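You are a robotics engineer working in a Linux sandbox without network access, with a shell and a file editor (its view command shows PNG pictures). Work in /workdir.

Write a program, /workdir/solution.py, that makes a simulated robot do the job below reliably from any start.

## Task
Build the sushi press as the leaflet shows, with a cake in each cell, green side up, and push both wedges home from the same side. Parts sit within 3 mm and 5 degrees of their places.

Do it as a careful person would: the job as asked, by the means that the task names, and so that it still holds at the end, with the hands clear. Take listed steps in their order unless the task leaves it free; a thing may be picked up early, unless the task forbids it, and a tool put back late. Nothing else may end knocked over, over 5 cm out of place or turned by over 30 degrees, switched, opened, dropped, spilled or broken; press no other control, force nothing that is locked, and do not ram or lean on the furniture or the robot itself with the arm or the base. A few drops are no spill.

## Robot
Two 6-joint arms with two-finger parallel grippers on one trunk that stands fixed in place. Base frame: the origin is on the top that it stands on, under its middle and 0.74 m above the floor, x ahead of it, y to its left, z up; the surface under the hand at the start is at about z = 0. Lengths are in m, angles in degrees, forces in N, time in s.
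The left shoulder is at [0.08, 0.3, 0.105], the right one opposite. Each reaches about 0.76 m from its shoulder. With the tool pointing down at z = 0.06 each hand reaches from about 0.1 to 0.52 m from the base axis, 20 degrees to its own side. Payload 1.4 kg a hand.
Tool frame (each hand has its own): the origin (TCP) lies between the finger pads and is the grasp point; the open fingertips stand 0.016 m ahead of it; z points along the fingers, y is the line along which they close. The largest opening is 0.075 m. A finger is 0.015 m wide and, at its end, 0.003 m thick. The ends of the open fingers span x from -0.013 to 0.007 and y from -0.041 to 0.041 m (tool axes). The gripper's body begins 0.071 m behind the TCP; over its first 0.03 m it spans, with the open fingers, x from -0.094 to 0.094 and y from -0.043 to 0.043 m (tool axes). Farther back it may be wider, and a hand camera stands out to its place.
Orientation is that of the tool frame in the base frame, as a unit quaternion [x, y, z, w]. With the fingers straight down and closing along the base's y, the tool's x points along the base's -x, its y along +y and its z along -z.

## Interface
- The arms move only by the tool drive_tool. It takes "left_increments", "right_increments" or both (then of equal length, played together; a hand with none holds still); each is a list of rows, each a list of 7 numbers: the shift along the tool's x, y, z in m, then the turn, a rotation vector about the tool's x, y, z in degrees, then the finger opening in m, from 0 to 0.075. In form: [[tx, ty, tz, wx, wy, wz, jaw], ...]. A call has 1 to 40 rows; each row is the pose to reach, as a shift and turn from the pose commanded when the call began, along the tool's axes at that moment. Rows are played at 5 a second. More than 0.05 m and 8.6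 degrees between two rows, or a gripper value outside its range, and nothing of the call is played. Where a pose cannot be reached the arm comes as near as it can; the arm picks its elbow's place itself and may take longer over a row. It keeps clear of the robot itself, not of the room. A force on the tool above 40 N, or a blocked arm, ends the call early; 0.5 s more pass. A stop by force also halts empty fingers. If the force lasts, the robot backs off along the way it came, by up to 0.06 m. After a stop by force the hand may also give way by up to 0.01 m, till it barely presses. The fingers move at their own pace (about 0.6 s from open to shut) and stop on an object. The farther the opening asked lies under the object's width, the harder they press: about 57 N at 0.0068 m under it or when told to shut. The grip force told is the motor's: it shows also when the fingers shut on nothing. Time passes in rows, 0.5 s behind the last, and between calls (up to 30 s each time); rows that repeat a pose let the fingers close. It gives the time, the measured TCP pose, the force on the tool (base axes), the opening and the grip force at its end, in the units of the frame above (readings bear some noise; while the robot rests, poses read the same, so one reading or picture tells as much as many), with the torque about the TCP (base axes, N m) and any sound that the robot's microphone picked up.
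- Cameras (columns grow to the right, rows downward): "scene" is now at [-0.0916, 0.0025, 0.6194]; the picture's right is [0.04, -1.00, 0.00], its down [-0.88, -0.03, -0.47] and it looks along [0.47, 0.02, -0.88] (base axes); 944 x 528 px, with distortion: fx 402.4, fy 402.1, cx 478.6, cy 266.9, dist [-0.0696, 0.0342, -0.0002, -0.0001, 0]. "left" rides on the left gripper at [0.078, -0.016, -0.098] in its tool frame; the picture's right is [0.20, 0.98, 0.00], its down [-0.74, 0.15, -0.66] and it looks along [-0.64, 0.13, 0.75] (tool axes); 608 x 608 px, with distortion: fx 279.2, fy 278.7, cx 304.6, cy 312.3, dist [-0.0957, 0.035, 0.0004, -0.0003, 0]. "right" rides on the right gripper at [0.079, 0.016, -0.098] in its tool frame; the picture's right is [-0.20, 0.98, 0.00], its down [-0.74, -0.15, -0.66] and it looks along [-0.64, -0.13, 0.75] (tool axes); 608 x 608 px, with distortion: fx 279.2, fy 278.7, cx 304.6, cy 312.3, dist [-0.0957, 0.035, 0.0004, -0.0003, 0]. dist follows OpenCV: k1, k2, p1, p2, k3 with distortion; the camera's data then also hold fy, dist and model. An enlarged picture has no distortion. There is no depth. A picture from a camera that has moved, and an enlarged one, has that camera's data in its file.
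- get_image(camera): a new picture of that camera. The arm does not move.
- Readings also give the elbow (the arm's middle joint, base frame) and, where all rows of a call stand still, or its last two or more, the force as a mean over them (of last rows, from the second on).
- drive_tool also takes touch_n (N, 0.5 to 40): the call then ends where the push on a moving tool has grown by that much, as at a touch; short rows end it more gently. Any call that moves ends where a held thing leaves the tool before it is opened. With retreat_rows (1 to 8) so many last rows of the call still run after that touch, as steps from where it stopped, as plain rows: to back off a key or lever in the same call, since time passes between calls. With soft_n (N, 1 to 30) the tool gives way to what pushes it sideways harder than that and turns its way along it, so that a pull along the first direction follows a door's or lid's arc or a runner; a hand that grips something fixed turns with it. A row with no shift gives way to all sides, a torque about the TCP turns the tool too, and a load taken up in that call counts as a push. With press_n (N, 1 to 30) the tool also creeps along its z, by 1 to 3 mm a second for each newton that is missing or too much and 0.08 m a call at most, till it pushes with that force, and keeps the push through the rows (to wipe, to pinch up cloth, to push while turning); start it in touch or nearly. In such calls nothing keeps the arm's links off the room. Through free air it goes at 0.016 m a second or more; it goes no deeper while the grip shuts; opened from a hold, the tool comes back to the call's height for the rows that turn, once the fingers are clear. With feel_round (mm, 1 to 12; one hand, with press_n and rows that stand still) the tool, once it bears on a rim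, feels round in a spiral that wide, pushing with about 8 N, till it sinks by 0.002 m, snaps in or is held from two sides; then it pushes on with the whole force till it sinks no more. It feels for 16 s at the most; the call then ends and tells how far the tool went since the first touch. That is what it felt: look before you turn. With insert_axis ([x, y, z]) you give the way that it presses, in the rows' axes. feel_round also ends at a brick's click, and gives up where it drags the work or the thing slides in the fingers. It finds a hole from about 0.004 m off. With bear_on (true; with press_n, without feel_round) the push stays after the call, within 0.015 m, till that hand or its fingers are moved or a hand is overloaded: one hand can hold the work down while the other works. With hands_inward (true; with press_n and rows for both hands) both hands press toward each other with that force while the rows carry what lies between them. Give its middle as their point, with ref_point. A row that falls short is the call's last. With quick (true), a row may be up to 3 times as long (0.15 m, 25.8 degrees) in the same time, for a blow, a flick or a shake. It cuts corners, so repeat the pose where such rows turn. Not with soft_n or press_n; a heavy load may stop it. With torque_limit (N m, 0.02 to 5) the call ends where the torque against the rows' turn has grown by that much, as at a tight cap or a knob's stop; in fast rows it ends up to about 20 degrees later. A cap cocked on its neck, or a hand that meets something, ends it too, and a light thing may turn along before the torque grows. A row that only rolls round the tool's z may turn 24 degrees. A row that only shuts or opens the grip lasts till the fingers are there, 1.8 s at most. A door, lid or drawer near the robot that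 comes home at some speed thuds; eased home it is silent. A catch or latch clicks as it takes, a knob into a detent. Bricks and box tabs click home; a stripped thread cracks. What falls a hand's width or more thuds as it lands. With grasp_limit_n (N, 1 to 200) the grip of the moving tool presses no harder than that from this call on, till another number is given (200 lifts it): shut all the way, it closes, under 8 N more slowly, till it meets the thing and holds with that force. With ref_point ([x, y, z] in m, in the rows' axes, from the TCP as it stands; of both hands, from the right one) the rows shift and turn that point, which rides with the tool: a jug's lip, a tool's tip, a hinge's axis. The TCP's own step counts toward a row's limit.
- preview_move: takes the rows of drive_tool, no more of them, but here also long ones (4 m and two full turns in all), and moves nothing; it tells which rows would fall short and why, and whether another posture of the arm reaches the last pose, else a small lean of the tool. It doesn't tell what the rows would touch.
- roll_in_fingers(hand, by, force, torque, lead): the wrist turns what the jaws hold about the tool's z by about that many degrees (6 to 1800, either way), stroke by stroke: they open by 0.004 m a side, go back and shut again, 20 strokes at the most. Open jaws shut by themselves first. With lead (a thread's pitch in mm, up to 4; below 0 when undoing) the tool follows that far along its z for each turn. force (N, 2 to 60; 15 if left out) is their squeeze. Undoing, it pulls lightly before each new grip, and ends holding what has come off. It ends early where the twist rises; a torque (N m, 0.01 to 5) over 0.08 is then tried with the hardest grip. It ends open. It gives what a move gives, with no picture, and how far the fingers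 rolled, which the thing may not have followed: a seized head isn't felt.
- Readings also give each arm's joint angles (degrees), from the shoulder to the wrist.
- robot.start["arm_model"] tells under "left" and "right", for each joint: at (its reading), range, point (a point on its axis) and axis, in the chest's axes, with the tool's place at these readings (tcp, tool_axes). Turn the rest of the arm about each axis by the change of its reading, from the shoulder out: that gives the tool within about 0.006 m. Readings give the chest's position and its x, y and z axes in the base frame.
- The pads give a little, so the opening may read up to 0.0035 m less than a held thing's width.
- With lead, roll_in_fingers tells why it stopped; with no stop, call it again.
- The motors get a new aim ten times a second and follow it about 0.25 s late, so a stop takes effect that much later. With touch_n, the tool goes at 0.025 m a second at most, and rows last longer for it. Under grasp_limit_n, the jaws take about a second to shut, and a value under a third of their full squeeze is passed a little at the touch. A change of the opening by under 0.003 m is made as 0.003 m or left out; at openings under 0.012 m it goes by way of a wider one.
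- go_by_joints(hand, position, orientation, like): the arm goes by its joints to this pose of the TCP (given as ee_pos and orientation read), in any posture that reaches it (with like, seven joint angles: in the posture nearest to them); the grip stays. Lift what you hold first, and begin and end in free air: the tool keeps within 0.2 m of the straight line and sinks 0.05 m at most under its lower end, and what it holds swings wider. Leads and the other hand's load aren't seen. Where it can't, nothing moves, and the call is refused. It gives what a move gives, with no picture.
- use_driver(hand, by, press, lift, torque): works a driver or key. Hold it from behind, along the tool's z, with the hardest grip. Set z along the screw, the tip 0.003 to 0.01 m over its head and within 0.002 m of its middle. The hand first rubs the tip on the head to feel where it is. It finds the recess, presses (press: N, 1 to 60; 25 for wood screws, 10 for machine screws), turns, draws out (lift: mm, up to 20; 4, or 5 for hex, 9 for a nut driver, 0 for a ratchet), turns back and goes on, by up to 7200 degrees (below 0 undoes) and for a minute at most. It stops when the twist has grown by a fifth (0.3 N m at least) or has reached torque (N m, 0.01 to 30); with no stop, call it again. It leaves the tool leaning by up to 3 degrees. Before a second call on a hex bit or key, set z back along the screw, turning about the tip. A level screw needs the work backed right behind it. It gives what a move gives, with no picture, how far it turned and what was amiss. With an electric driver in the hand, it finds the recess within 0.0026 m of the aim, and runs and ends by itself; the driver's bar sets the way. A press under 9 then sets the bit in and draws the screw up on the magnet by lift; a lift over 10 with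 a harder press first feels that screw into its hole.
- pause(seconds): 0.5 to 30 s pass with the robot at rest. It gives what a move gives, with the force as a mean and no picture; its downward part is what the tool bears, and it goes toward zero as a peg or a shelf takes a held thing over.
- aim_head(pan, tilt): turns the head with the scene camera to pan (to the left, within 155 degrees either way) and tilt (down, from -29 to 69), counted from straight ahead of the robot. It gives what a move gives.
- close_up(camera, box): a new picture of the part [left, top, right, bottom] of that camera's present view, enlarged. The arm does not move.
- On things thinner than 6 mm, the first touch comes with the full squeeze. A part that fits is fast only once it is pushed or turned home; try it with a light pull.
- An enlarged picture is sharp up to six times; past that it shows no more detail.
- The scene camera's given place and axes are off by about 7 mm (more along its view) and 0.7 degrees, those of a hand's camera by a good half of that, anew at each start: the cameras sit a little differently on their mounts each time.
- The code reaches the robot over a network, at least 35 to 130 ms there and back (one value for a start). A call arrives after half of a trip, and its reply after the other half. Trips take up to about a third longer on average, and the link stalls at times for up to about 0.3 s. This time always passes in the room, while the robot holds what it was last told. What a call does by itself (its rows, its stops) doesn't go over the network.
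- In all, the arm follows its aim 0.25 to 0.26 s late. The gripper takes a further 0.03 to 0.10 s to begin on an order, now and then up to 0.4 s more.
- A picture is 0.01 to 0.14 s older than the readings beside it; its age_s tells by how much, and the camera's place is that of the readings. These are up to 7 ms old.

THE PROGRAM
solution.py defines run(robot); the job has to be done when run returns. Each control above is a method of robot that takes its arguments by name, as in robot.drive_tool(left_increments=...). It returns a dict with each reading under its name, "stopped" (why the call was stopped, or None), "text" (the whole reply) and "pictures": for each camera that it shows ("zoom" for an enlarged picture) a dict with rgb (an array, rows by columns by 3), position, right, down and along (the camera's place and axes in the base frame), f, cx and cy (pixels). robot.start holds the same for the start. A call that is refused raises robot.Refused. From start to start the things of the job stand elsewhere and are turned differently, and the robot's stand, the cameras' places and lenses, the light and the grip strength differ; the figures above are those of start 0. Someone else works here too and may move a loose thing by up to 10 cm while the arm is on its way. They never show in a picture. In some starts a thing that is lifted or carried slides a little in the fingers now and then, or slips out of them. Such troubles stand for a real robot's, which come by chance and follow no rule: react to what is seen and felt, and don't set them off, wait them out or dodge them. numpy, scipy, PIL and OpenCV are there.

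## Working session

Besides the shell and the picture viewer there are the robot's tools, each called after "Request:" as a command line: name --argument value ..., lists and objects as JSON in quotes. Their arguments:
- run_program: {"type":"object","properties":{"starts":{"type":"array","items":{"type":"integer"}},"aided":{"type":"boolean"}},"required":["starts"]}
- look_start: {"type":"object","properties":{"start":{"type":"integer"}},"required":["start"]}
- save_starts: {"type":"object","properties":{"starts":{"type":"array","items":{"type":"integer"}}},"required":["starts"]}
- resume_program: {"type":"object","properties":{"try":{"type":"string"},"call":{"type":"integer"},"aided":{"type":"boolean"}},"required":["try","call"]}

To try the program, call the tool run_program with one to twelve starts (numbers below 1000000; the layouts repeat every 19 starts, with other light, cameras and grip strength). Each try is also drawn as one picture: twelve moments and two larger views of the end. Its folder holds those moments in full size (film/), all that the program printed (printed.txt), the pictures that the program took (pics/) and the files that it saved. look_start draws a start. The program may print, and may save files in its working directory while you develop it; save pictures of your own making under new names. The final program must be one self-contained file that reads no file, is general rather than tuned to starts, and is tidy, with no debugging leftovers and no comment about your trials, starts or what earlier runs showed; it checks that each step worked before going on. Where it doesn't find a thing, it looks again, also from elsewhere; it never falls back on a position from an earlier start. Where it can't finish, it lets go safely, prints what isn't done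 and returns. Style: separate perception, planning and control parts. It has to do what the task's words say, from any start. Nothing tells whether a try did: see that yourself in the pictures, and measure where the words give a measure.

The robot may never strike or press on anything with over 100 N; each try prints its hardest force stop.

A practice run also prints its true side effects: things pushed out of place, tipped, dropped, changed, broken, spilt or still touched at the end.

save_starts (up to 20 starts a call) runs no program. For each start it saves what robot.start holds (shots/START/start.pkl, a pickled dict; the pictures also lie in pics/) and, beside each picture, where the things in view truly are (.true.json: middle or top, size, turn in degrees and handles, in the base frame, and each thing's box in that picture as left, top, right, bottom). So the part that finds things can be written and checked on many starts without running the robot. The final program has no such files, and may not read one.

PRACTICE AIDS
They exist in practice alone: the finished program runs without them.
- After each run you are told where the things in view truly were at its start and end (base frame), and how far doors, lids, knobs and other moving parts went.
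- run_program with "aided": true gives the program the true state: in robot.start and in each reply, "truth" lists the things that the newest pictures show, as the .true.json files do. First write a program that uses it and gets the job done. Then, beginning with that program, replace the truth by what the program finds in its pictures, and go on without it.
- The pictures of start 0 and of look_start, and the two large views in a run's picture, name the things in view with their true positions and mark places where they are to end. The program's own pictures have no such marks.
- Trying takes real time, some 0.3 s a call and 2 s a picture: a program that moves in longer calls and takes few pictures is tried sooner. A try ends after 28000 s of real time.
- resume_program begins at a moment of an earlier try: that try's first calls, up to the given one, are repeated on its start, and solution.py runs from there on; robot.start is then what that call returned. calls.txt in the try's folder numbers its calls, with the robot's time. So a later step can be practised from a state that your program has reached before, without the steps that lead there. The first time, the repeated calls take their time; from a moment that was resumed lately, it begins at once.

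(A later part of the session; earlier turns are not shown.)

```bash
cd /workdir && cat src/60_arms.py src/62_eyes.py
```

```text
# ======================================================================================
# Control: the arms
# ======================================================================================
ROW_SHIFT, ROW_TURN, LEG_ROWS = 40 * MM, 8 * DEG, 18
LIGHT_TOUCH, FIRM_TOUCH, SURE_TOUCH = 5.0, 8.0, 12.0


class Trouble(Exception):
    """A step did not work."""


class Rig:
    """The robot and its latest readings."""

    def __init__(self, robot):
        self.robot, self.readings = robot, dict(robot.start)

    def call(self, control, **arguments):
        try:
            reply = getattr(self.robot, control)(**arguments)
        except self.robot.Refused as refusal:
            raise Trouble(f'{control} was refused: {refusal}') from None
        self.readings.update(reply)
        return reply


def least_width(kind, width):
    """The least opening that the fingers read while they hold a part that wide."""
    return width - (13 * MM if kind == 'cake' else max(3.5 * MM, 0.12 * width))


def legs(side, path):
    """Cuts a path of joint angles at its corners into legs of tool poses, each of which sets off and ends gently."""
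    qs = [path[0]]
    for a, b in zip(path, path[1:]):
        count = math.ceil(travel(a, b) / (10 * MM) - 1e-6)
        qs += [a + (b - a) * (i + 1) / count for i in range(count)]
    poses, steps = [tool_pose(side, q) for q in qs], np.diff(qs, axis=0)
    rows = np.cumsum([0] + [max(*np.divide(distance(A, B), (ROW_SHIFT, ROW_TURN)), np.abs(step).max() / ROW_TURN)
                            for A, B, step in zip(poses, poses[1:], steps)])
    corners = [i + 1 for i, (u, v) in enumerate(zip(steps, steps[1:])) if unit(u) @ unit(v) < math.cos(25 * DEG)]
    ends = rows[[0] + corners + [-1]]
    for begin, end in zip(ends, ends[1:]):
        cuts = np.linspace(begin, end, math.ceil((end - begin) / LEG_ROWS) + 1)
        for first, last in zip(cuts, cuts[1:]):
            shares = np.linspace(0, 1, math.ceil(1.5 * (last - first)) + 3)[1:]
            stations = first + (last - first) * shares ** 2 * (3 - 2 * shares)
            yield [tool_pose(side, q) for q in np.transpose([np.interp(stations, rows, joint) for joint in np.transpose(qs)])]


class Arm:
    """One arm: where it reads that it is, where it truly is, what it holds, and its moves."""

    def __init__(self, rig, side):
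        self.rig, self.side, self.jaw = rig, side, WIDEST
        self.calibration = Calibration(side, inverse(self._told_tool()) @ told_pose(rig.robot.start['pictures'][side]))
        self.camera, self.calibrated = Node(np.eye(4)), False
        self.held, self.held_width, self.held_at = None, 0.0, None
        self.update(self._told_tool())
        self.command, self.free_moves = self.reading, 0

    def _told_tool(self):
        readings = self.rig.readings
        return pose(readings[f'{self.side}_ee_pos'], Rotation.from_quat(readings[f'{self.side}_orientation']).as_matrix())

    def update(self, reading):
        self.reading, self.q = reading, joint_angles(self.side, reading)
        self.camera.T = self.calibration.tool(self.q) @ self.calibration.mount()

    def tool(self):
        return self.camera.T @ inverse(self.calibration.mount())

    def width(self):
        return self.rig.readings[f'{self.side}_gripper_width']

    def grip(self):
        return Grip(self.held.kind, inverse(self.held.T) @ self.tool(), self.held_width)

    def nodes(self):
        return arm_nodes(self.calibration, self.q, self.width())

    def mover(self, space):
        load = self.held and (inverse(self.tool()) @ self.held.T, PART_CLOUDS[self.held.kind])
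        return Mover(self.calibration, space, max(self.jaw, self.width()), load)

    def drive(self, poses, **options):
        """Plays tool poses as the arm would read them; gives the reason if it was stopped.

        Rows count from the pose last commanded, which is never told: the readings scatter round it, so it is averaged.
        """
        twists = [to_twist(inverse(self.command) @ T) for T in poses]
        rows = [[*map(float, v[:3]), *map(float, v[3:] / DEG), float(self.jaw)] for v in twists]
        stopped = self.rig.call('drive_tool', **{f'{self.side}_increments': rows}, **options)['stopped']
        self.update(self._told_tool())
        if stopped or distance(poses[-1], self.reading)[0] > 6 * MM:
            self.command, self.free_moves = self.reading, 0
        elif np.abs(twists).max() > 1e-4:
            self.free_moves += 1
            self.command = blend(poses[-1], self.reading, max(0.12, 1 / (self.free_moves + 1)))
        if self.has_lost_hold():
            raise Trouble(f'the {self.held.kind} has slipped from the fingers')
        return stopped

    def follow(self, path):
        for leg in legs(self.side, path):
            stopped = self.drive(leg)
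            if stopped:
                raise Trouble(f'the {self.side} arm was stopped: {stopped}')

    def slide(self, T, **options):
        """Moves the tool straight to a true pose; gives the reason if it was stopped."""
        q = self.calibration.joints(T)
        if joint_margin(q) < -1.5 * DEG:
            raise Trouble(f'a pose is beyond the reach of the {self.side} arm')
        goal = tool_pose(self.side, q)
        length, angle = distance(self.command, goal)
        return self.drive(line(self.command, goal, max(8 * MM, length / 38), max(3 * DEG, angle / 38)) + [goal], **options)

    def feel_to(self, T, force):
        """Slides toward a pose till it is there or something is in the way; gives the distance left.

        The joints' friction can feel like a touch, so after each stop it goes on more firmly.
        """
        left = distance(self.tool(), T)[0]
        for _ in range(8):
            stopped, before = self.slide(T, touch_n=force), left
            left = distance(self.tool(), T)[0]
            if not stopped or left < 1 * MM or (before - left < 1 * MM and force >= SURE_TOUCH):
                break
            force = min(1.6 * force, 1.4 * SURE_TOUCH)
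        return left

    def nudge(self, T, direction):
        """Slides to a pose and corrects what friction leaves of the way in one direction."""
        goal = T
        for _ in range(8):
            self.slide(goal)
            error = (T - self.tool())[:3, 3] @ direction
            if abs(error) < 0.3 * MM:
                return
            goal = moved(goal, np.clip(0.7 * error, -1 * MM, 1 * MM) * direction)

    def set_jaw(self, jaw, **options):
        self.jaw = jaw
        for _ in range(5):
            before = self.width()
            self.drive([self.command], **options)
            if abs(self.width() - jaw) < 1 * MM or abs(self.width() - before) < 0.4 * MM:
                break

    def take_hold(self, body, grip):
        """Notes that a body sits in the fingers. Their pads have centred it and turned it square to them."""
        pads, planned = inverse(body.T) @ self.tool() @ PAD, grip.square @ PAD
        closing = planned[:3, 1]
        squared = frame(pads[:3, 3] + closing * (closing @ (planned - pads)[:3, 3]),
                        pads[:3, 2] - closing * (closing @ pads[:3, 2]), closing)
        body.T = self.tool() @ PAD @ inverse(squared)
        body.ride_on(self.camera)
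        self.held, self.held_width, self.held_at = body, grip.width, body.local

    def has_lost_hold(self):
        return self.held is not None and self.width() < least_width(self.held.kind, self.held_width)

    def part_with(self):
        """Notes that the held body no longer rides in the fingers; gives it."""
        body, self.held = self.held, None
        body.ride_on(None)
        body.shape = SHAPES[body.kind]
        return body

    def let_go(self, jaw):
        self.part_with()
        self.set_jaw(jaw)


# ======================================================================================
# Perception: taking pictures and keeping the world up to date
# ======================================================================================
SURE, GOOD, FAIR, POOR = 0.7, 0.52, 0.45, 0.35


def box_round(lens, camera, points, margin):
    """The box of a camera's plain picture that holds the points and a margin (m) round them."""
    points = (np.asarray(points)[:, None] + margin * np.vstack([np.eye(3), -np.eye(3)])).reshape(-1, 3)
    local = apply(inverse(camera), points)
    flat = np.clip(local[:, :2] / np.maximum(local[:, 2:], 0.02), -1.4, 1.4)
    square = np.minimum((flat ** 2).sum(1, keepdims=True), 2.0)
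    pixels = flat * (1 + lens['dist'][0] * square + lens['dist'][1] * square ** 2) * lens['f'] + (lens['cx'], lens['cy'])
    size = np.array(lens['rgb'].shape[1::-1])
    span = size * np.clip((np.ptp(np.clip(pixels, 0, size), axis=0) / size).max(), 0.22, 1)
    middle = (np.clip(pixels, 0, size).min(0) + np.clip(pixels, 0, size).max(0)) / 2
    corner = np.clip(middle - span / 2, 0, size - span)
    return [int(v) for v in np.r_[corner, corner + span]]


def carried_over(covariance, source, target):
    """The covariance of one frame's pose as felt in another frame."""
    A = adjoint(inverse(target) @ source)
    return A @ covariance @ A.T


def lengthwise(body):
    """A covariance for how little the long, plain edges of the bar tell about its place along them."""
    return spread((12 * (body.kind == 'bar'), 0, 0), 0)


def seat_priors(slot, base, fall):
    """The ways in which a part may lie after it was let go that far out of its slot, the right one first."""
    body, home = slot.body, slot.body.T
    if body.kind == 'wedge':
        tipped = home @ shift(y=-10.75 * MM) @ turn(X, 6 * DEG) @ shift(y=7 * MM)
        return [Prior(body, spread((0.7, slack, 0.25), (tilt, 1, 1.5)), T)
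                for T, slack, tilt in ((home, 2.5, 0.4), (tipped, 4, 1.2), (tipped @ shift(y=-10 * MM), 7, 3))]
    twist = min(4.0, 0.15 / body.shape.radius)
    priors = [Prior(body, spread(2 + out / (4 * MM), twist + out / (3 * MM), pose(body.shape.centre)), moved(home, out * base.T[:3, 2]))
              for out in dict.fromkeys((0.0, fall / 2, fall))]
    if body.kind == 'cake':
        priors += [Prior(body, spread(4, 5, pose(body.shape.centre)), home @ lying('cake', rest, yaw=k * 90 * DEG))
                   for rest, _ in RESTS['cake'][1:] for k in range(4)]
    return priors


class Eyes:
    """Takes pictures and fits the world and the arms' calibrations to them."""

    def __init__(self, rig, arms, world):
        self.rig, self.arms, self.world = rig, arms, world
        self.lenses, self.whites = rig.robot.start['pictures'], {}
        self.scene = self.scene_prior = None

    def _picture(self, name, camera=None, points=None, margin=0.0):
        lens = self.lenses[name]
        box = [0, 0, *lens['rgb'].shape[1::-1]] if points is None else box_round(lens, camera.T, points, margin)
        return self.rig.call('close_up', camera=name, box=box)['pictures']['zoom']

    def _classified(self, name, view, whole):
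        """Whole pictures tell the colour of the table in this camera, by which materials are told apart."""
        whites = self.whites.setdefault(name, [])
        white = view.table_colour() if whole and len(whites) < 3 else None
        if white is not None:
            whites.append(white)
        view.classify(np.median(whites, axis=0) if whites else np.full(3, np.median(view.coarse)))
        return view

    def aim_head(self, pan):
        self.rig.call('aim_head', pan=float(pan), tilt=58.0)
        self.scene = None

    def scene_view(self, points=None, margin=0.0):
        picture = self._picture('scene', self.scene, points, margin)
        if self.scene is None:
            self.scene = Node(told_pose(picture))
            self.scene_prior = Prior(self.scene, spread((5, 5, 8), 0.6))
        screens = [node for arm in self.arms.values() for node in arm.nodes()]
        return self._classified('scene', View(picture, self.scene, screens, 4 * MM), points is None)

    def hand_view(self, arm, points=None, margin=0.0):
        picture = self._picture(arm.side, arm.camera, points, margin)
        arm.update(told_pose(picture) @ inverse(arm.calibration.told_mount))
        screens = arm.nodes()
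        for node in screens[len(LINKS):]:
            node.ride_on(arm.camera)
        view = View(picture, arm.camera, screens[:2] + screens[len(LINKS):-1], (1.2 if arm.calibrated else 4) * MM, True)
        return self._classified(arm.side, view, points is None)

    def _learn(self, arm, covariance):
        arm.calibration.learn(arm.q, arm.camera.T, covariance)

    def _expect(self, arm):
        mean, covariance = arm.calibration.expected_camera(arm.q)
        return Prior(arm.camera, covariance, mean)

    # ---------------------------------------------------------------- the scene camera
    def find_base(self):
        """Finds the base in the whole scene picture."""
        view = self.scene_view()
        zone = self.world.zone() if self.world.home is not None else ((0.1, 0.6), (-0.45, 0.45))
        seated = self.world.press()[1:] if self.world.of_kind('base') else []
        found = search({'base': 1}, [view], [], zone, 0.25 if seated else 0.4)
        if not found:
            return None
        T = max((found[0].T @ flip for flip in symmetries('base')), key=lambda T: T[0, 1])
        if self.world.home is None:
            self.world.bodies.append(found[0])
            self.world.home = T[:3, 3] * (1, 1, 0)
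        self.world.base.T = T
        return view

    def check_press(self, views=None):
        """Follows small shifts of the press in the scene camera; False if it is not where it was."""
        base = self.world.base
        views = views or [self.scene_view(base.corners(), 10 * MM)]
        before, pairs = base.T, [(view, body) for view in views for body in self.world.press()]
        share, number, _ = locate(pairs, self.world.bodies, Prior(base, base.level_spread((2, 2, 0.01), (0.01, 0.01, 1))), 2)
        if share < POOR or number < 150 or np.abs(apply(before, base.shape.corners) - base.corners()).max() < 1.5 * MM:
            base.T = before
        return share >= POOR or number < 150

    def survey(self, wide=None):
        """Looks the whole table over with the scene camera: forgets what has moved and searches for what is missing."""
        world, first = self.world, wide is not None
        (near, far), (right, left) = world.zone() * (1, 0.97) + ((0.06, 0), (0.04, 0))
        x, y = (near + far) / 2 - 0.04, world.home[1]
        views = [self.scene_view([(a, b, 0) for a in xs for b in ys], 10 * MM)
                 for xs in ((near, x), (x, far)) for ys in ((right + 0.08, y), (y, left - 0.08))]
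        views.append(wide or self.scene_view())
        if first:
            self._level_scene(views)
        elif not self.check_press(views) and not (self.find_base() and self.check_press(views)):
            raise Trouble('the press is not to be seen')
        for body in world.loose() + ([] if first else world.of_kind(*BOARDS)):
            traces = trace_all([(view, body) for view in views], world.bodies, 5)
            share, number = agreement(traces, 2.5)
            if share < 0.45 or number < 25:
                world.bodies.remove(body)
        for kinds in SEARCH_ROUNDS[1:]:
            world.bodies += search(world.missing(kinds), views, world.bodies, world.zone(), 0.4 if kinds == BOARDS else 0.47)
            if first and kinds == BOARDS:
                self._level_scene(views)
                self._find_leaflet(views)
        if first:
            self._level_scene(views)
        return views[-1]

    def _level_scene(self, views):
        """Corrects the scene camera's pose so that the things found lie flat on the table."""
        world, things = self.world, [body for body in self.world.bodies if body.kind != 'leaflet']
        for reach in (6, 4):
            priors = [(world.ground() if body.kind in RESTS else Ground([])).resting_prior(body, 20, 5) for body in things]
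            refine([(view, body) for view in views for body in things], world.bodies, priors + [self.scene_prior], reach)
        for body in world.of_kind('base', *BOARDS):
            body.T = Ground([]).resting_prior(body, 1, 1).mean

    def _find_leaflet(self, views):
        """The leaflet stands behind the press; where it isn't made out, the arms keep further off."""
        leaflet = Body('leaflet', pose(self.world.home + (0.164, 0, 0)))
        prior = Prior(leaflet, spread((18, 18, 1), (0.3, 1, 4)))
        if locate([(view, leaflet) for view in views], self.world.bodies + [leaflet], prior, 5)[0] < GOOD:
            leaflet.T = moved(prior.mean, -0.02 * X)
        self.world.bodies.append(leaflet)

    # ---------------------------------------------------------------- the hands' cameras
    def fit_press(self, arm, views, without=None):
        """Finds where the hand's camera is against the press; False if the press doesn't show as it should."""
        pairs = [(view, body) for view in views for body in self.world.press() if body is not without]
        before, prior = arm.camera.T, self._expect(arm)
        wider = Prior(arm.camera, prior.covariance + carried_over(spread((1.5, 1.5, 0.5), 0.3), self.world.base.T, before), prior.mean)
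        share, number, _ = locate(pairs, self.world.bodies, wider, 3 if arm.calibrated else 8)
        if share < (POOR if arm.calibrated else FAIR) or number < 100:
            arm.camera.T = before
            return False
        self._learn(arm, refine(pairs, self.world.bodies, [prior], 4)[1][arm.camera])
        return True

    def fit_pushed_press(self, arm, view):
        """The same for a press that the hand may have shifted or tilted, from which the arm must not learn."""
        prior, play = self._expect(arm), spread((1.5, 4, 0.5), (1.2, 0.2, 1.2))
        prior = Prior(arm.camera, prior.covariance + carried_over(play, self.world.base.T, arm.camera.T), arm.camera.T)
        return locate([(view, body) for body in self.world.press()], self.world.bodies, prior, 5)[0] > POOR

    def fit_held(self, arm, views):
        """Finds how the held part sits in the fingers: as it was taken, or slid between the pads. False if it doesn't show."""
        body, taken = arm.held, arm.camera.T @ arm.held_at
        pads, fits = inverse(taken) @ arm.tool() @ PAD, []
        if body.kind == 'cake':
            body.shape = squashed_cake(int(np.abs(pads[:3, 1]).argmax()), min(1.0, round(arm.width() / arm.held_width, 2)))
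        for shifts, turns in (((0.7, 1.2, 0.7), (1, 1, 1)), ((6, 1.5, 6), (1.5, 10, 1.5))):
            body.T = taken
            prior = Prior(body, spread(shifts, turns, pads) + lengthwise(body) / 3)
            share, number, _ = locate([(view, body) for view in views], self.world.bodies, prior, 4)
            fits.append((share * number / (number + 5) - 0.08 * len(fits), len(fits), body.T))
            if fits[-1][0] > SURE - 0.05:
                break
        share, slid, T = max(fits, key=lambda fit: fit[0])
        body.T = T if share > POOR else taken
        if (slid or len(views) > 1) and share > FAIR:
            arm.held_at = body.local
        return share > POOR

    def learn_from_grip(self, arm, grip):
        """The part's faces lie against the pads, which shows where the camera is on the hand."""
        mount = inverse(arm.held.T @ grip.square) @ arm.camera.T
        arm.calibration.learn_mount(mount, spread((50, 0.5, 50), (1, 30, 1), inverse(mount) @ PAD))
        arm.calibration.pin(arm.q, arm.camera.T)

    def fit_loose(self, arm, body):
        """Finds a loose part near where it should be, from close by; False if it isn't there."""
        world, view = self.world, self.hand_view(arm, body.corners(), 22 * MM)
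        camera_prior, prior = self._expect(arm), world.ground().resting_prior(body, 2, 2)
        prior = Prior(body, prior.covariance + lengthwise(body), prior.mean)
        play = carried_over(camera_prior.covariance, arm.camera.T, body.T) + spread(1.5, min(4.0, 0.1 / body.shape.radius))
        share, number, _ = locate([(view, body)], world.bodies, Prior(body, prior.covariance + play), 5)
        if share < SURE - 0.1 * (body.kind != 'wedge'):
            rival = self._search_near(body, [view], 40 * MM)
            if rival and rival.agreement > share + 0.03:
                body.T = rival.T
                return True
        if share < GOOD or number < 40:
            return False
        before = arm.camera.T, body.T
        covariances = refine([(view, body)], world.bodies, [camera_prior, prior], 4)[1]
        if camera_prior.cost() + prior.cost() < 25:
            self._learn(arm, covariances[arm.camera])
        else:
            arm.camera.T, body.T = before
        return True

    def _search_near(self, body, views, reach):
        others = [b for b in self.world.bodies if b is not body]
        found = search({body.kind: 1}, views, others, body.middle()[:2, None] + (-reach, reach))
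        return found[0] if found else None

    def find_again(self, arm, body):
        """Searches the hand's whole picture for a part that has gone from its place; forgets it if it isn't there."""
        found = self._search_near(body, [self.hand_view(arm)], 0.14)
        if found:
            body.T = found.T
        else:
            self.world.forget(body)

    def fit_seated(self, arm, slot, fall):
        """Finds a part that was let go that far out of its slot; False if it doesn't show near there."""
        body, base = slot.body, self.world.base
        view = self.hand_view(arm, body.corners(), 30 * MM)
        self.fit_press(arm, [view], without=body)
        home, fits = body.T, []
        for prior in seat_priors(slot, base, fall):
            body.T = prior.mean
            share, number, _ = locate([(view, body)], self.world.bodies, prior, 3)
            fits.append((share * number / (number + 5) - 0.04 * bool(fits), body.T))
            if fits[0][0] > SURE and body.kind != 'wedge':
                break
        share, T = max(fits, key=lambda fit: fit[0])
        body.T = T if share > FAIR else home
        return share > FAIR

    def search_missing(self, arm):
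        """Searches the hand's whole picture for whatever is missing; gives the view."""
        view = self.hand_view(arm)
        for kinds in SEARCH_ROUNDS[2:]:
            self.world.bodies += search(self.world.missing(kinds), [view], self.world.bodies, self.world.zone())
        return view
```

```bash
cd /workdir && cat src/24_shapes.py src/34_world.py && grep -v "drive " runs/024_start1/dev.txt | cut -c1-170 | tail -90
```

```text
# ======================================================================================
# Perception: the shapes of the parts (mm; x along, y across, z up from the middle of the underside)
# ======================================================================================
SLAB_TOP, FLOOR_TOP, POST_X, POST_HALF, MORTISE = 22, 28, 122, (10, 8), (106.4, 123.3)
GROOVE_Y, END_WALL_X, DIVIDER_X, CELL_PITCH = 33, 86, 28, 56


def base_solids():
    (wide, deep), (low, high), root, neck = POST_HALF, MORTISE, SLAB_TOP - 0.6, FLOOR_TOP - 2
    solids = [block(both(120), both(40), (0, 2.7), ORANGE), block(both(139.6), both(57.6), (2.7, root), ORANGE),
              loft([(both(103.5), both(half), z) for half, z in ((27.2, root), (27.2, neck), (26.6, FLOOR_TOP))], PALE)]
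    for s in (-1, 1):
        x, levels = s * POST_X, ((0, root), (0, neck), (0.8, FLOOR_TOP))
        solids += [loft([(both(103.5), (s * (38.7 + chamfer), s * 52), z) for chamfer, z in levels], ORANGE),
                   loft([((s * (103.7 + chamfer), s * 110), both(52), z) for chamfer, z in levels], ORANGE),
                   block(both(wide, x), both(deep), (root, low), PALE),
                   block((x - wide, x - 4.7), both(deep), (low, high), PALE),
                   block((x + 4.7, x + wide), both(deep), (low, high), PALE),
                   loft([(both(wide, x), both(deep), high), (both(wide, x), both(deep), 134.6),
                         (both(7.7, x), both(5.4), 140.4)], PALE)]
    return solids


def wall_solids(length, thickness, height, notches, upward):
    """A wall with notches (place, width) that have chamfered mouths, in its upper or its lower edge."""
    def level(h):
        return h if upward else height - h
    root, end, ys = height - 19.4, length / 2, both(thickness / 2)
    solids = [block(both(end), ys, (level(0), level(root)), PALE)]
    xs = [-end] + [x for place, width in notches for x in both(width / 2, place)] + [end]
    for a, b in zip(xs[::2], xs[1::2]):
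        outline = [(a, root), (b, root), (a, height - 3), (b, height - 3),
                   (a + 1.5 * (a > -end), height), (b - 1.5 * (b < end), height)]
        solids.append(prism([(x, level(h)) for x, h in outline], ys, PALE))
    return solids


def lid_solids():
    feet = [loft([(both(22.9, x), both(25.7), 0), (both(24.4, x), both(27.2), 3), (both(24.4, x), both(27.2), 16)], PALE)
            for x in (-CELL_PITCH, 0, CELL_PITCH)]
    return feet + [block(both(81), both(14.8), (16, 26), PALE), block(both(60), both(7.9), (26, 38), PALE)]


def bar_solids():
    solids = [block(both(POST_X - 11), both(15), (0, 14), ORANGE)]
    for s in (-1, 1):
        solids.append(block((s * (POST_X + 11), s * 141), both(15), (0, 14), ORANGE))
        solids += [block(both(11, s * POST_X), (t * 9, t * 15), (0, 14), ORANGE) for t in (-1, 1)]
    return solids


def wedge_solids():
    sections = ((-8.4, 4, 13.6), (26, 4, 10.1), (30, 2.6, 8.3))
    return [block(both(6.9), (-30, -8.4), (0, 19.9), DARK),
            Solid([(s * half, y, z) for y, half, top in sections for s in (-1, 1) for z in (0, top)], DARK)]


def cake_solids():
    angles = (np.arange(12) + 0.5) * math.pi / 6
    stalks = [prism(zip(8.6 * k + 4.25 * np.cos(angles), 25.55 + 4.25 * np.sin(angles)), both(24), GREEN) for k in range(-2, 3)]
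    return [block(both(22), both(24.3), (0, 23), RICE)] + stalks


CROSS_NOTCHES = [(-GROOVE_Y, 11.2), (GROOVE_Y, 11.2)]
LONG_NOTCHES = [(-END_WALL_X, 11.2), (-DIVIDER_X, 7.2), (DIVIDER_X, 7.2), (END_WALL_X, 11.2)]
BOARD_TOP = 8
SHAPES = {'base': Shape(base_solids(), 2.5 * MM),
          'long wall': Shape(wall_solids(206, 10, 44, LONG_NOTCHES, True), 2 * MM),
          'end wall': Shape(wall_solids(100, 10, 38, CROSS_NOTCHES, False), 2 * MM),
          'divider': Shape(wall_solids(100, 6, 38, CROSS_NOTCHES, False), 2 * MM),
          'cake': Shape(cake_solids(), 2 * MM, crispness=0.8),
          'lid': Shape(lid_solids(), 2 * MM),
          'bar': Shape(bar_solids(), 2 * MM),
          'wedge': Shape(wedge_solids(), 1 * MM),
          'mould board': Shape([block(both(130), both(130), (0, BOARD_TOP), BOARD)], 5 * MM),
          'cake board': Shape([block(both(130), both(150), (0, BOARD_TOP), BOARD)], 5 * MM),
          'leaflet': Shape([prism([(0, 0), (3, 0), (149, 258), (152, 258)], both(210))], 6 * MM)}
RACKS = Shape([block(both(21, 58), both(3, y + s * (6.5 if abs(y) < 60 else 8.5)), (0, 16)) for y in (-90, -30, 30, 90) for s in (-1, 1)]
              + [block(both(3, x + s * 8.5), both(21), (0, 16)) for x in (-100, -42) for s in (-1, 1)])
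LEAFLET_STAND = Shape([prism([(-5, 0), (144, 264), (200, 264), (200, 0)], both(216))])

# The ways in which each kind of part can lie, the usual one first, with the quarter turns that it takes to right it.
UPRIGHT, ON_FACE, ON_END, OVERTURNED = np.eye(4), turn(X, 90 * DEG), turn(Y, 90 * DEG), turn(X, math.pi)
WALL_RESTS = [(UPRIGHT, 0), (ON_FACE, 2), (ON_END, 1), (OVERTURNED, 2)]
RESTS = {'long wall': WALL_RESTS, 'end wall': WALL_RESTS, 'divider': WALL_RESTS,
         'cake': [(UPRIGHT, 0), (ON_FACE, 1), (ON_END, 1), (OVERTURNED, 2)],
         'lid': WALL_RESTS + [(turn(X, 131 * DEG), 3)],
         'bar': [(UPRIGHT, 0), (ON_FACE, 2)],
         'wedge': [(UPRIGHT, 0), (ON_END, 1), (inverse(ON_END), 1), (turn(Y, math.pi), 2), (ON_FACE, 1)]}
COUNTS = {'base': 1, 'mould board': 1, 'cake board': 1, 'long wall': 2, 'lid': 1, 'bar': 1, 'cake': 3,
          'end wall': 2, 'divider': 2, 'wedge': 2}


@functools.cache
def squashed_cake(axis, share):
    """A cake that the fingers have squeezed to that share of its width along one axis."""
    cake, scale = SHAPES['cake'], np.where(np.arange(3) == axis, share, 1.0)
    solids = [Solid((cake.centre + (solid.corners - cake.centre) * scale) / MM, solid.material) for solid in cake.solids]
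    return Shape(solids, 2 * MM, cake.crispness)


def lying(kind, rest, spot=(0, 0, 0), yaw=0.0):
    """The pose of a thing that lies that way with its middle over the spot."""
    shape = SHAPES[kind]
    middle = apply(rest, shape.centre)
    return pose(spot) @ turn(Z, yaw) @ shift(-middle[0], -middle[1], -apply(rest, shape.corners)[:, 2].min()) @ rest



# ======================================================================================
# Perception: what is known of the table
# ======================================================================================
class Slot:
    """A part's place in the base's frame, as the leaflet shows it.

    Counted in mm from there along `way`, the part is well outside at `clear` and meets its neighbours at `entry`.
    Where the fingers have no room, it may be let go short of its place by one of `drops`.
    """

    def __init__(self, name, kind, position, across, clear, entry, drops=(0,), way=Z):
        self.name, self.kind, self.way, self.body, self.visit = name, kind, way, None, None
        self.local = pose(np.array(position) * MM) @ turn(Z, 90 * DEG * across)
        self.clear, self.entry, self.drops = clear * MM, entry * MM, np.array(drops) * MM

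    def poses(self, base, out=0.0):
        """The equivalent poses of the part, that far out of its place."""
        return [base.T @ moved(self.local, out * self.way) @ flip for flip in symmetries(self.kind)]

    def pose_for(self, base, body):
        return min(self.poses(base), key=lambda T: distance(T, body.T)[1])

    def offset(self, base, body):
        """How the body lies against its place: the shift of its middle in the base's frame, and its turn."""
        T = self.pose_for(base, body)
        return (body.middle() - apply(T, body.shape.centre)) @ base.T[:3, :3], distance(T, body.T)[1]

    def holds(self, base, body):
        """Whether the body shows in its place, within the play that the press leaves it."""
        offset, angle = self.offset(base, body)
        shifts, degrees = PLAY.get(self.kind, ((2, 2, 2), 4))
        return body.kind == self.kind and (np.abs(offset) < np.multiply(shifts, MM)).all() and angle < degrees * DEG


PLAY = {'cake': ((5, 5.5, 4), 9), 'lid': ((2.5, 2.5, 3), 4), 'bar': ((3, 3, 3), 4), 'wedge': ((1.5, 0.65, 1.5), 3.5)}
# The wedges go 1.75 mm deeper than the leaflet draws them, so that their heavy heads cannot tip them over the bar's edge.
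WEDGE_Y = -6 + 1.75


def leaflet_slots():
    sides = (('left', -1), ('right', 1))
    return ([Slot(f'{name} long wall', 'long wall', (0, s * GROOVE_Y, SLAB_TOP), False, 18, 6)
             for name, s in (('far', 1), ('near', -1))]
            + [Slot(f'{name} {kind}', kind, (s * x, 0, FLOOR_TOP), True, 46, 19.4, (0, 4, 8, 12))
               for kind, x in (('end wall', END_WALL_X), ('divider', DIVIDER_X)) for name, s in sides]
            + [Slot(f'{name} cake', 'cake', (s * CELL_PITCH, 0, FLOOR_TOP), False, 46, 38, (22, 25, 28, 31))
               for name, s in (('middle', 0),) + sides]
            + [Slot('lid', 'lid', (0, 0, 58), False, 17, 8), Slot('bar', 'bar', (0, 0, 96), False, 54, 46)]
            + [Slot(f'{name} wedge', 'wedge', (s * POST_X, WEDGE_Y, 109.8), False, 46, 34, way=unit((0, -1, 0.06)))
               for name, s in sides])


FLOOR = Shape([block(both(2000), both(2000), (-500, 0))])
# Round the press's own part of the table nothing is looked at: the arms keep off the wall and high above the sides.
WORK_ZONE = np.array([(-0.40, 0.34), (-0.62, 0.62)])
SURROUNDINGS = Shape([block((370, 900), both(1500), (0, 900))]
                     + [block(xs, (s * 625, s * 1500), (0, top)) for s in (-1, 1) for xs, top in (((-900, 400), 110), ((20, 400), 300))])


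class World:
    """The things found so far. Parts in the press ride on its base, and a held part rides on the hand's camera."""

    def __init__(self):
        self.bodies, self.slots, self.home, self.lost_at = [], leaflet_slots(), None, None

    def of_kind(self, *kinds):
        return [body for body in self.bodies if body.kind in kinds]

    @property
    def base(self):
        return self.of_kind('base')[0]

    def press(self):
        return [self.base] + [slot.body for slot in self.slots if slot.body]

    def loose(self):
        return [body for body in self.bodies if body.kind in RESTS and body.carrier is None]

    def missing(self, kinds):
        return {kind: COUNTS[kind] - len(self.of_kind(kind)) for kind in kinds if len(self.of_kind(kind)) < COUNTS[kind]}

    def forget(self, body):
        self.bodies.remove(body)
        self.lost_at = body.middle()

    def on_press(self, body):
        """Whether a loose part lies on the press or in it."""
        points = apply(inverse(self.base.T) @ body.T, body.shape.face_points)
        return ((np.abs(points[:, :2]) < self.base.shape.high[:2]).all(1) & (points[:, 2] > SLAB_TOP * MM)).mean() > 0.3

    def zone(self):
        return WORK_ZONE + self.home[:2, None]

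    def ground(self, without=None):
        return Ground(b for b in self.of_kind(*BOARDS) + self.press() if b is not without)

    def seat(self, slot, body):
        body.ride_on(self.base)
        body.T, slot.body = slot.pose_for(self.base, body), body

    def obstacles(self, without=None):
        nodes = [Node(np.eye(4), FLOOR), Node(np.eye(4), ROBOT_STAND)]
        if self.home is not None:
            nodes.append(Node(pose(self.home), SURROUNDINGS))
        for board in self.of_kind('mould board'):
            nodes.append(Node(max((board.T @ turn(Z, k * 90 * DEG) for k in range(4)), key=lambda T: T[0, 0]), RACKS))
        return nodes + [Node(body.T, LEAFLET_STAND) if body.kind == 'leaflet' else body
                        for body in self.bodies if body is not without]

  18  926 #430 PICK left wedge left w14 tilt 29 cam-low jaw 26 g0.7 c0.3 drop None at [438.  -79.1  22.1] 
  29  955 #437     loose wedge True 0.71/226 moved [ 1.1 -0.7  0.2 -0.1 -1.7 -0.1] cam [ 0.9 -0.1  0.7  0.1  0.1 -0. ] err [ 0.3 -0.5  0.1] yaw 165/165 tilt 1/0
  30  960 #440     feel_to left 1.0 [-0.2  0.3  0.9] 0.6 deg
  31  962 #442     feel_to left 0.9 [-0.6  0.1 -0.7] 0.3 deg
  32  964 #444     shut {'grasp_limit_n': 40.0} w 13.2 N 37.5
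  33  965 #446     held True 0.74/87 moved [ 0.7 -0.4  0.1 -0.2 -0.  -0.9] w 13.2 err [ 0.8 -0.7 -1.2] yaw 166/166 tilt 1/0
  36  965 #447     check True 0.57/2384 [0. 0. 0. 0. 0. 0.]
  36  965 #447 PUT left w14 tilt 30 cam-low jaw 24 g0.0 c0.4 drop 0.0 at [294.4 130.4 131.5]
  44  979 #452     held True 0.74/83 moved [-0.2  0.1  0.5 -0.1 -0.5  0.2] w 13.2 err [ 0.1 -1.4 -0.5] yaw -90/-91 tilt 0/1
  45  979 #452     press left True 0.52/463 cam moved [ 0.1  0.2  1.2  0.1 -0.1 -0.3] mount [0.  1.4 1.4] sd [0.4 0.7 0.7]
  47  982 #453     feel_to left 0.7 [ 0.1 -0.1 -0.7] 0.3 deg
  47  983 #454     feel_to left 1.7 [ 0.3  1.5 -0.7] 0.6 deg
  48  983 #455     held True 0.76/77 moved [-0.   0.   0.1  0.  -0.1  0. ] w 13.2 err [ 1.2 -0.  -0.7] yaw -89/-90 tilt 0/1
  50  983 #455     pushed True 0.55/348 wedge by [-0.3 -1.1 -0.1]
  52  987 #456     feel_to left 1.6 [-1.3  0.6 -0.6] 0.7 deg
  56  993 #462     nudge calls 6 [0.2 0.5 0. ]
  58  996 #465     press left True 0.62/529 cam moved [-0.9 -0.3 -0.8  0.  -0.1  0.1] mount [0.  1.5 1.4] sd [0.4 0.7 0.7]
  59  996 #465     seated True 0.79/164 [ 0.2 -2.2  0.9] TRUE [ 0.  -2.8  1.3] 6.0 deg err [-0.2 -2.1 -0.4] yaw -90/-90 tilt 6/6
  60 1001 #467     feel_to left 1.8 [-1.3 -0.7  1. ] 0.5 deg
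  61 1003 #469     shut {'grasp_limit_n': 15.0} w 13.9 N 9.4
  68 1012 #477     nudge calls 8 [ 0.4 -0.3 -0.4]
  71 1014 #480     check True 0.54/2638 [0. 0. 0. 0. 0. 0.]
  74 1014 #481     press left True 0.61/493 cam moved [ 0.5  0.   0.3 -0.1  0.3 -0. ] mount [0.  1.5 1.4] sd [0.5 0.7 0.7]
  75 1014 #481     seated True 0.31/200 [ 0.3  0.2 -0.1] TRUE [ 0.  -0.8  0.3] 0.7 deg err [ 0.1 -2.1 -0.4] yaw -89/-90 tilt 0/0
  75 1014 #481 PICK right wedge right w14 tilt 15 cam-low jaw 32 g1.2 c0.6 drop None at [ 455.1 -326.    28.7] 
  88 1046 #491     loose wedge True 0.81/208 moved [-7.6 -0.5  6.6 -0.5 -0.1  0.1] cam [-1.5 -0.1  0.4  0.1 -0.1  0. ] err [ 2.1 -1.2 -0.6] yaw -38/-38 tilt 0/0
  88 1046 #491 PICK right wedge right w14 tilt 15 cam-low jaw 32 g0.7 c0.2 drop None at [ 450.  -320.3   29.7] 
  90 1048 #493     loose wedge True 0.77/220 moved [-0.7  0.2  0.3  0.1 -0.   0.1] cam [-0.  -0.2 -0.1  0.   0.   0.1] err [ 1.6 -0.6 -0.3] yaw -38/-38 tilt 0/0
  91 1052 #495     feel_to left 2.1 [0.2 1.9 1.1] 0.2 deg
  91 1053 #496     feel_to left 1.9 [0.  1.1 1.6] 0.1 deg
  92 1055 #498     shut {'grasp_limit_n': 40.0} w 13.2 N 40.2
  94 1056 #500     held True 0.83/95 moved [-0.6 -0.2  0.4  0.3  0.3  0.3] w 13.2 err [ 2.5 -1.2 -0.8] yaw -39/-39 tilt 0/1
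  97 1056 #501     check True 0.52/2857 [0. 0. 0. 0. 0. 0.]
  97 1056 #501 PUT right w14 tilt 15 cam-low jaw 24 g0.0 c0.4 drop 0.0 at [ 296.2 -113.8  132.7]
 104 1069 #506     held True 0.82/94 moved [ 0.1  0.1 -0.4  0.2  0.6  0. ] w 13.2 err [ 1.1 -1.  -0. ] yaw -90/-90 tilt 1/0
 106 1069 #506     press right True 0.63/498 cam moved [-0.8  0.4 -3.   0.1  0.   0.2] mount [-2.2  4.5  2. ] sd [0.5 0.7 0.7]
 107 1072 #507     feel_to left 0.7 [-0.6  0.4 -0.1] 0.3 deg
 108 1072 #508     held True 0.82/108 moved [-0.   0.   0.   0.1 -0.1 -0. ] w 13.2 err [-1.1 -1.6  1.3] yaw -90/-90 tilt 0/1
 109 1072 #508     press right True 0.60/476 cam moved [ 0.2  0.  -0.   0.  -0.  -0. ] mount [-2.2  4.5  1.9] sd [0.5 0.7 0.7]
 110 1075 #509     feel_to left 0.9 [-0.6  0.6 -0.1] 0.3 deg
 110 1076 #510     feel_to left 1.5 [-1.1 -0.6  0.8] 0.5 deg
 112 1076 #511     held True 0.79/97 moved [ 0.1 -0.  -0.1 -0.2 -0.1  0. ] w 13.2 err [ 0.1 -2.8  1.1] yaw -90/-90 tilt 0/1
 113 1076 #511     pushed True 0.63/410 wedge by [-1.7  1.   0.7]
 116 1081 #512     feel_to left 2.0 [-1.7 -0.9  0.7] 0.2 deg
 123 1089 #520     nudge calls 8 [2.2 0.7 0.2]
 126 1092 #523     press right True 0.61/657 cam moved [-0.9 -0.6 -1.2 -0.1  0.1  0.3] mount [-2.3  4.5  1.8] sd [0.5 0.7 0.7]
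 126 1092 #523     seated True 0.27/206 [-0.6  1.8  0.1] TRUE [-1.   2.2  0.3] 0.9 deg err [-0.6 -2.2 -0.1] yaw -91/-90 tilt 1/0
 127 1096 #525     feel_to left 2.7 [2.5 0.1 0.9] 0.4 deg
 128 1099 #527     shut {'grasp_limit_n': 15.0} w 19.8 N 10.5
 134 1107 #535     nudge calls 8 [0.1 0.8 0.2]
 138 1109 #538     check True 0.46/2559 [0. 0. 0. 0. 0. 0.]
 140 1109 #539     press right True 0.59/599 cam moved [ 0.2  0.1 -0.1 -0.2  0.1 -0.2] mount [-2.3  4.5  1.7] sd [0.5 0.7 0.7]
 140 1109 #539     seated True 0.27/203 [-0.8  1.8  0.1] TRUE [-1.   1.2  0.3] 0.8 deg err [ 0.3 -2.1 -0.1] yaw -91/-90 tilt 0/0
 141 1116 #541     feel_to left 2.9 [-2.6 -1.4  0.2] 0.6 deg
 142 1118 #543     shut {'grasp_limit_n': 15.0} w 13.5 N 10.8
 145 1123 #548     nudge calls 5 [-0.1  0.3 -0.3]
 149 1126 #551     check True 0.45/2567 [0. 0. 0. 0. 0. 0.]
 150 1126 #552     press right True 0.55/645 cam moved [-0.  -0.1 -0.3  0.1  0.1 -0. ] mount [-2.3  4.5  1.6] sd [0.5 0.7 0.7]
 151 1126 #552     seated True 0.29/207 [-0.4  0.   0.1] TRUE [ 0.  -0.8  0.3] 0.5 deg err [ 0.5 -1.4 -0.2] yaw -90/-90 tilt 0/0
 154 1139 #555 !! The press is built.
 154 1139 #555 end
```

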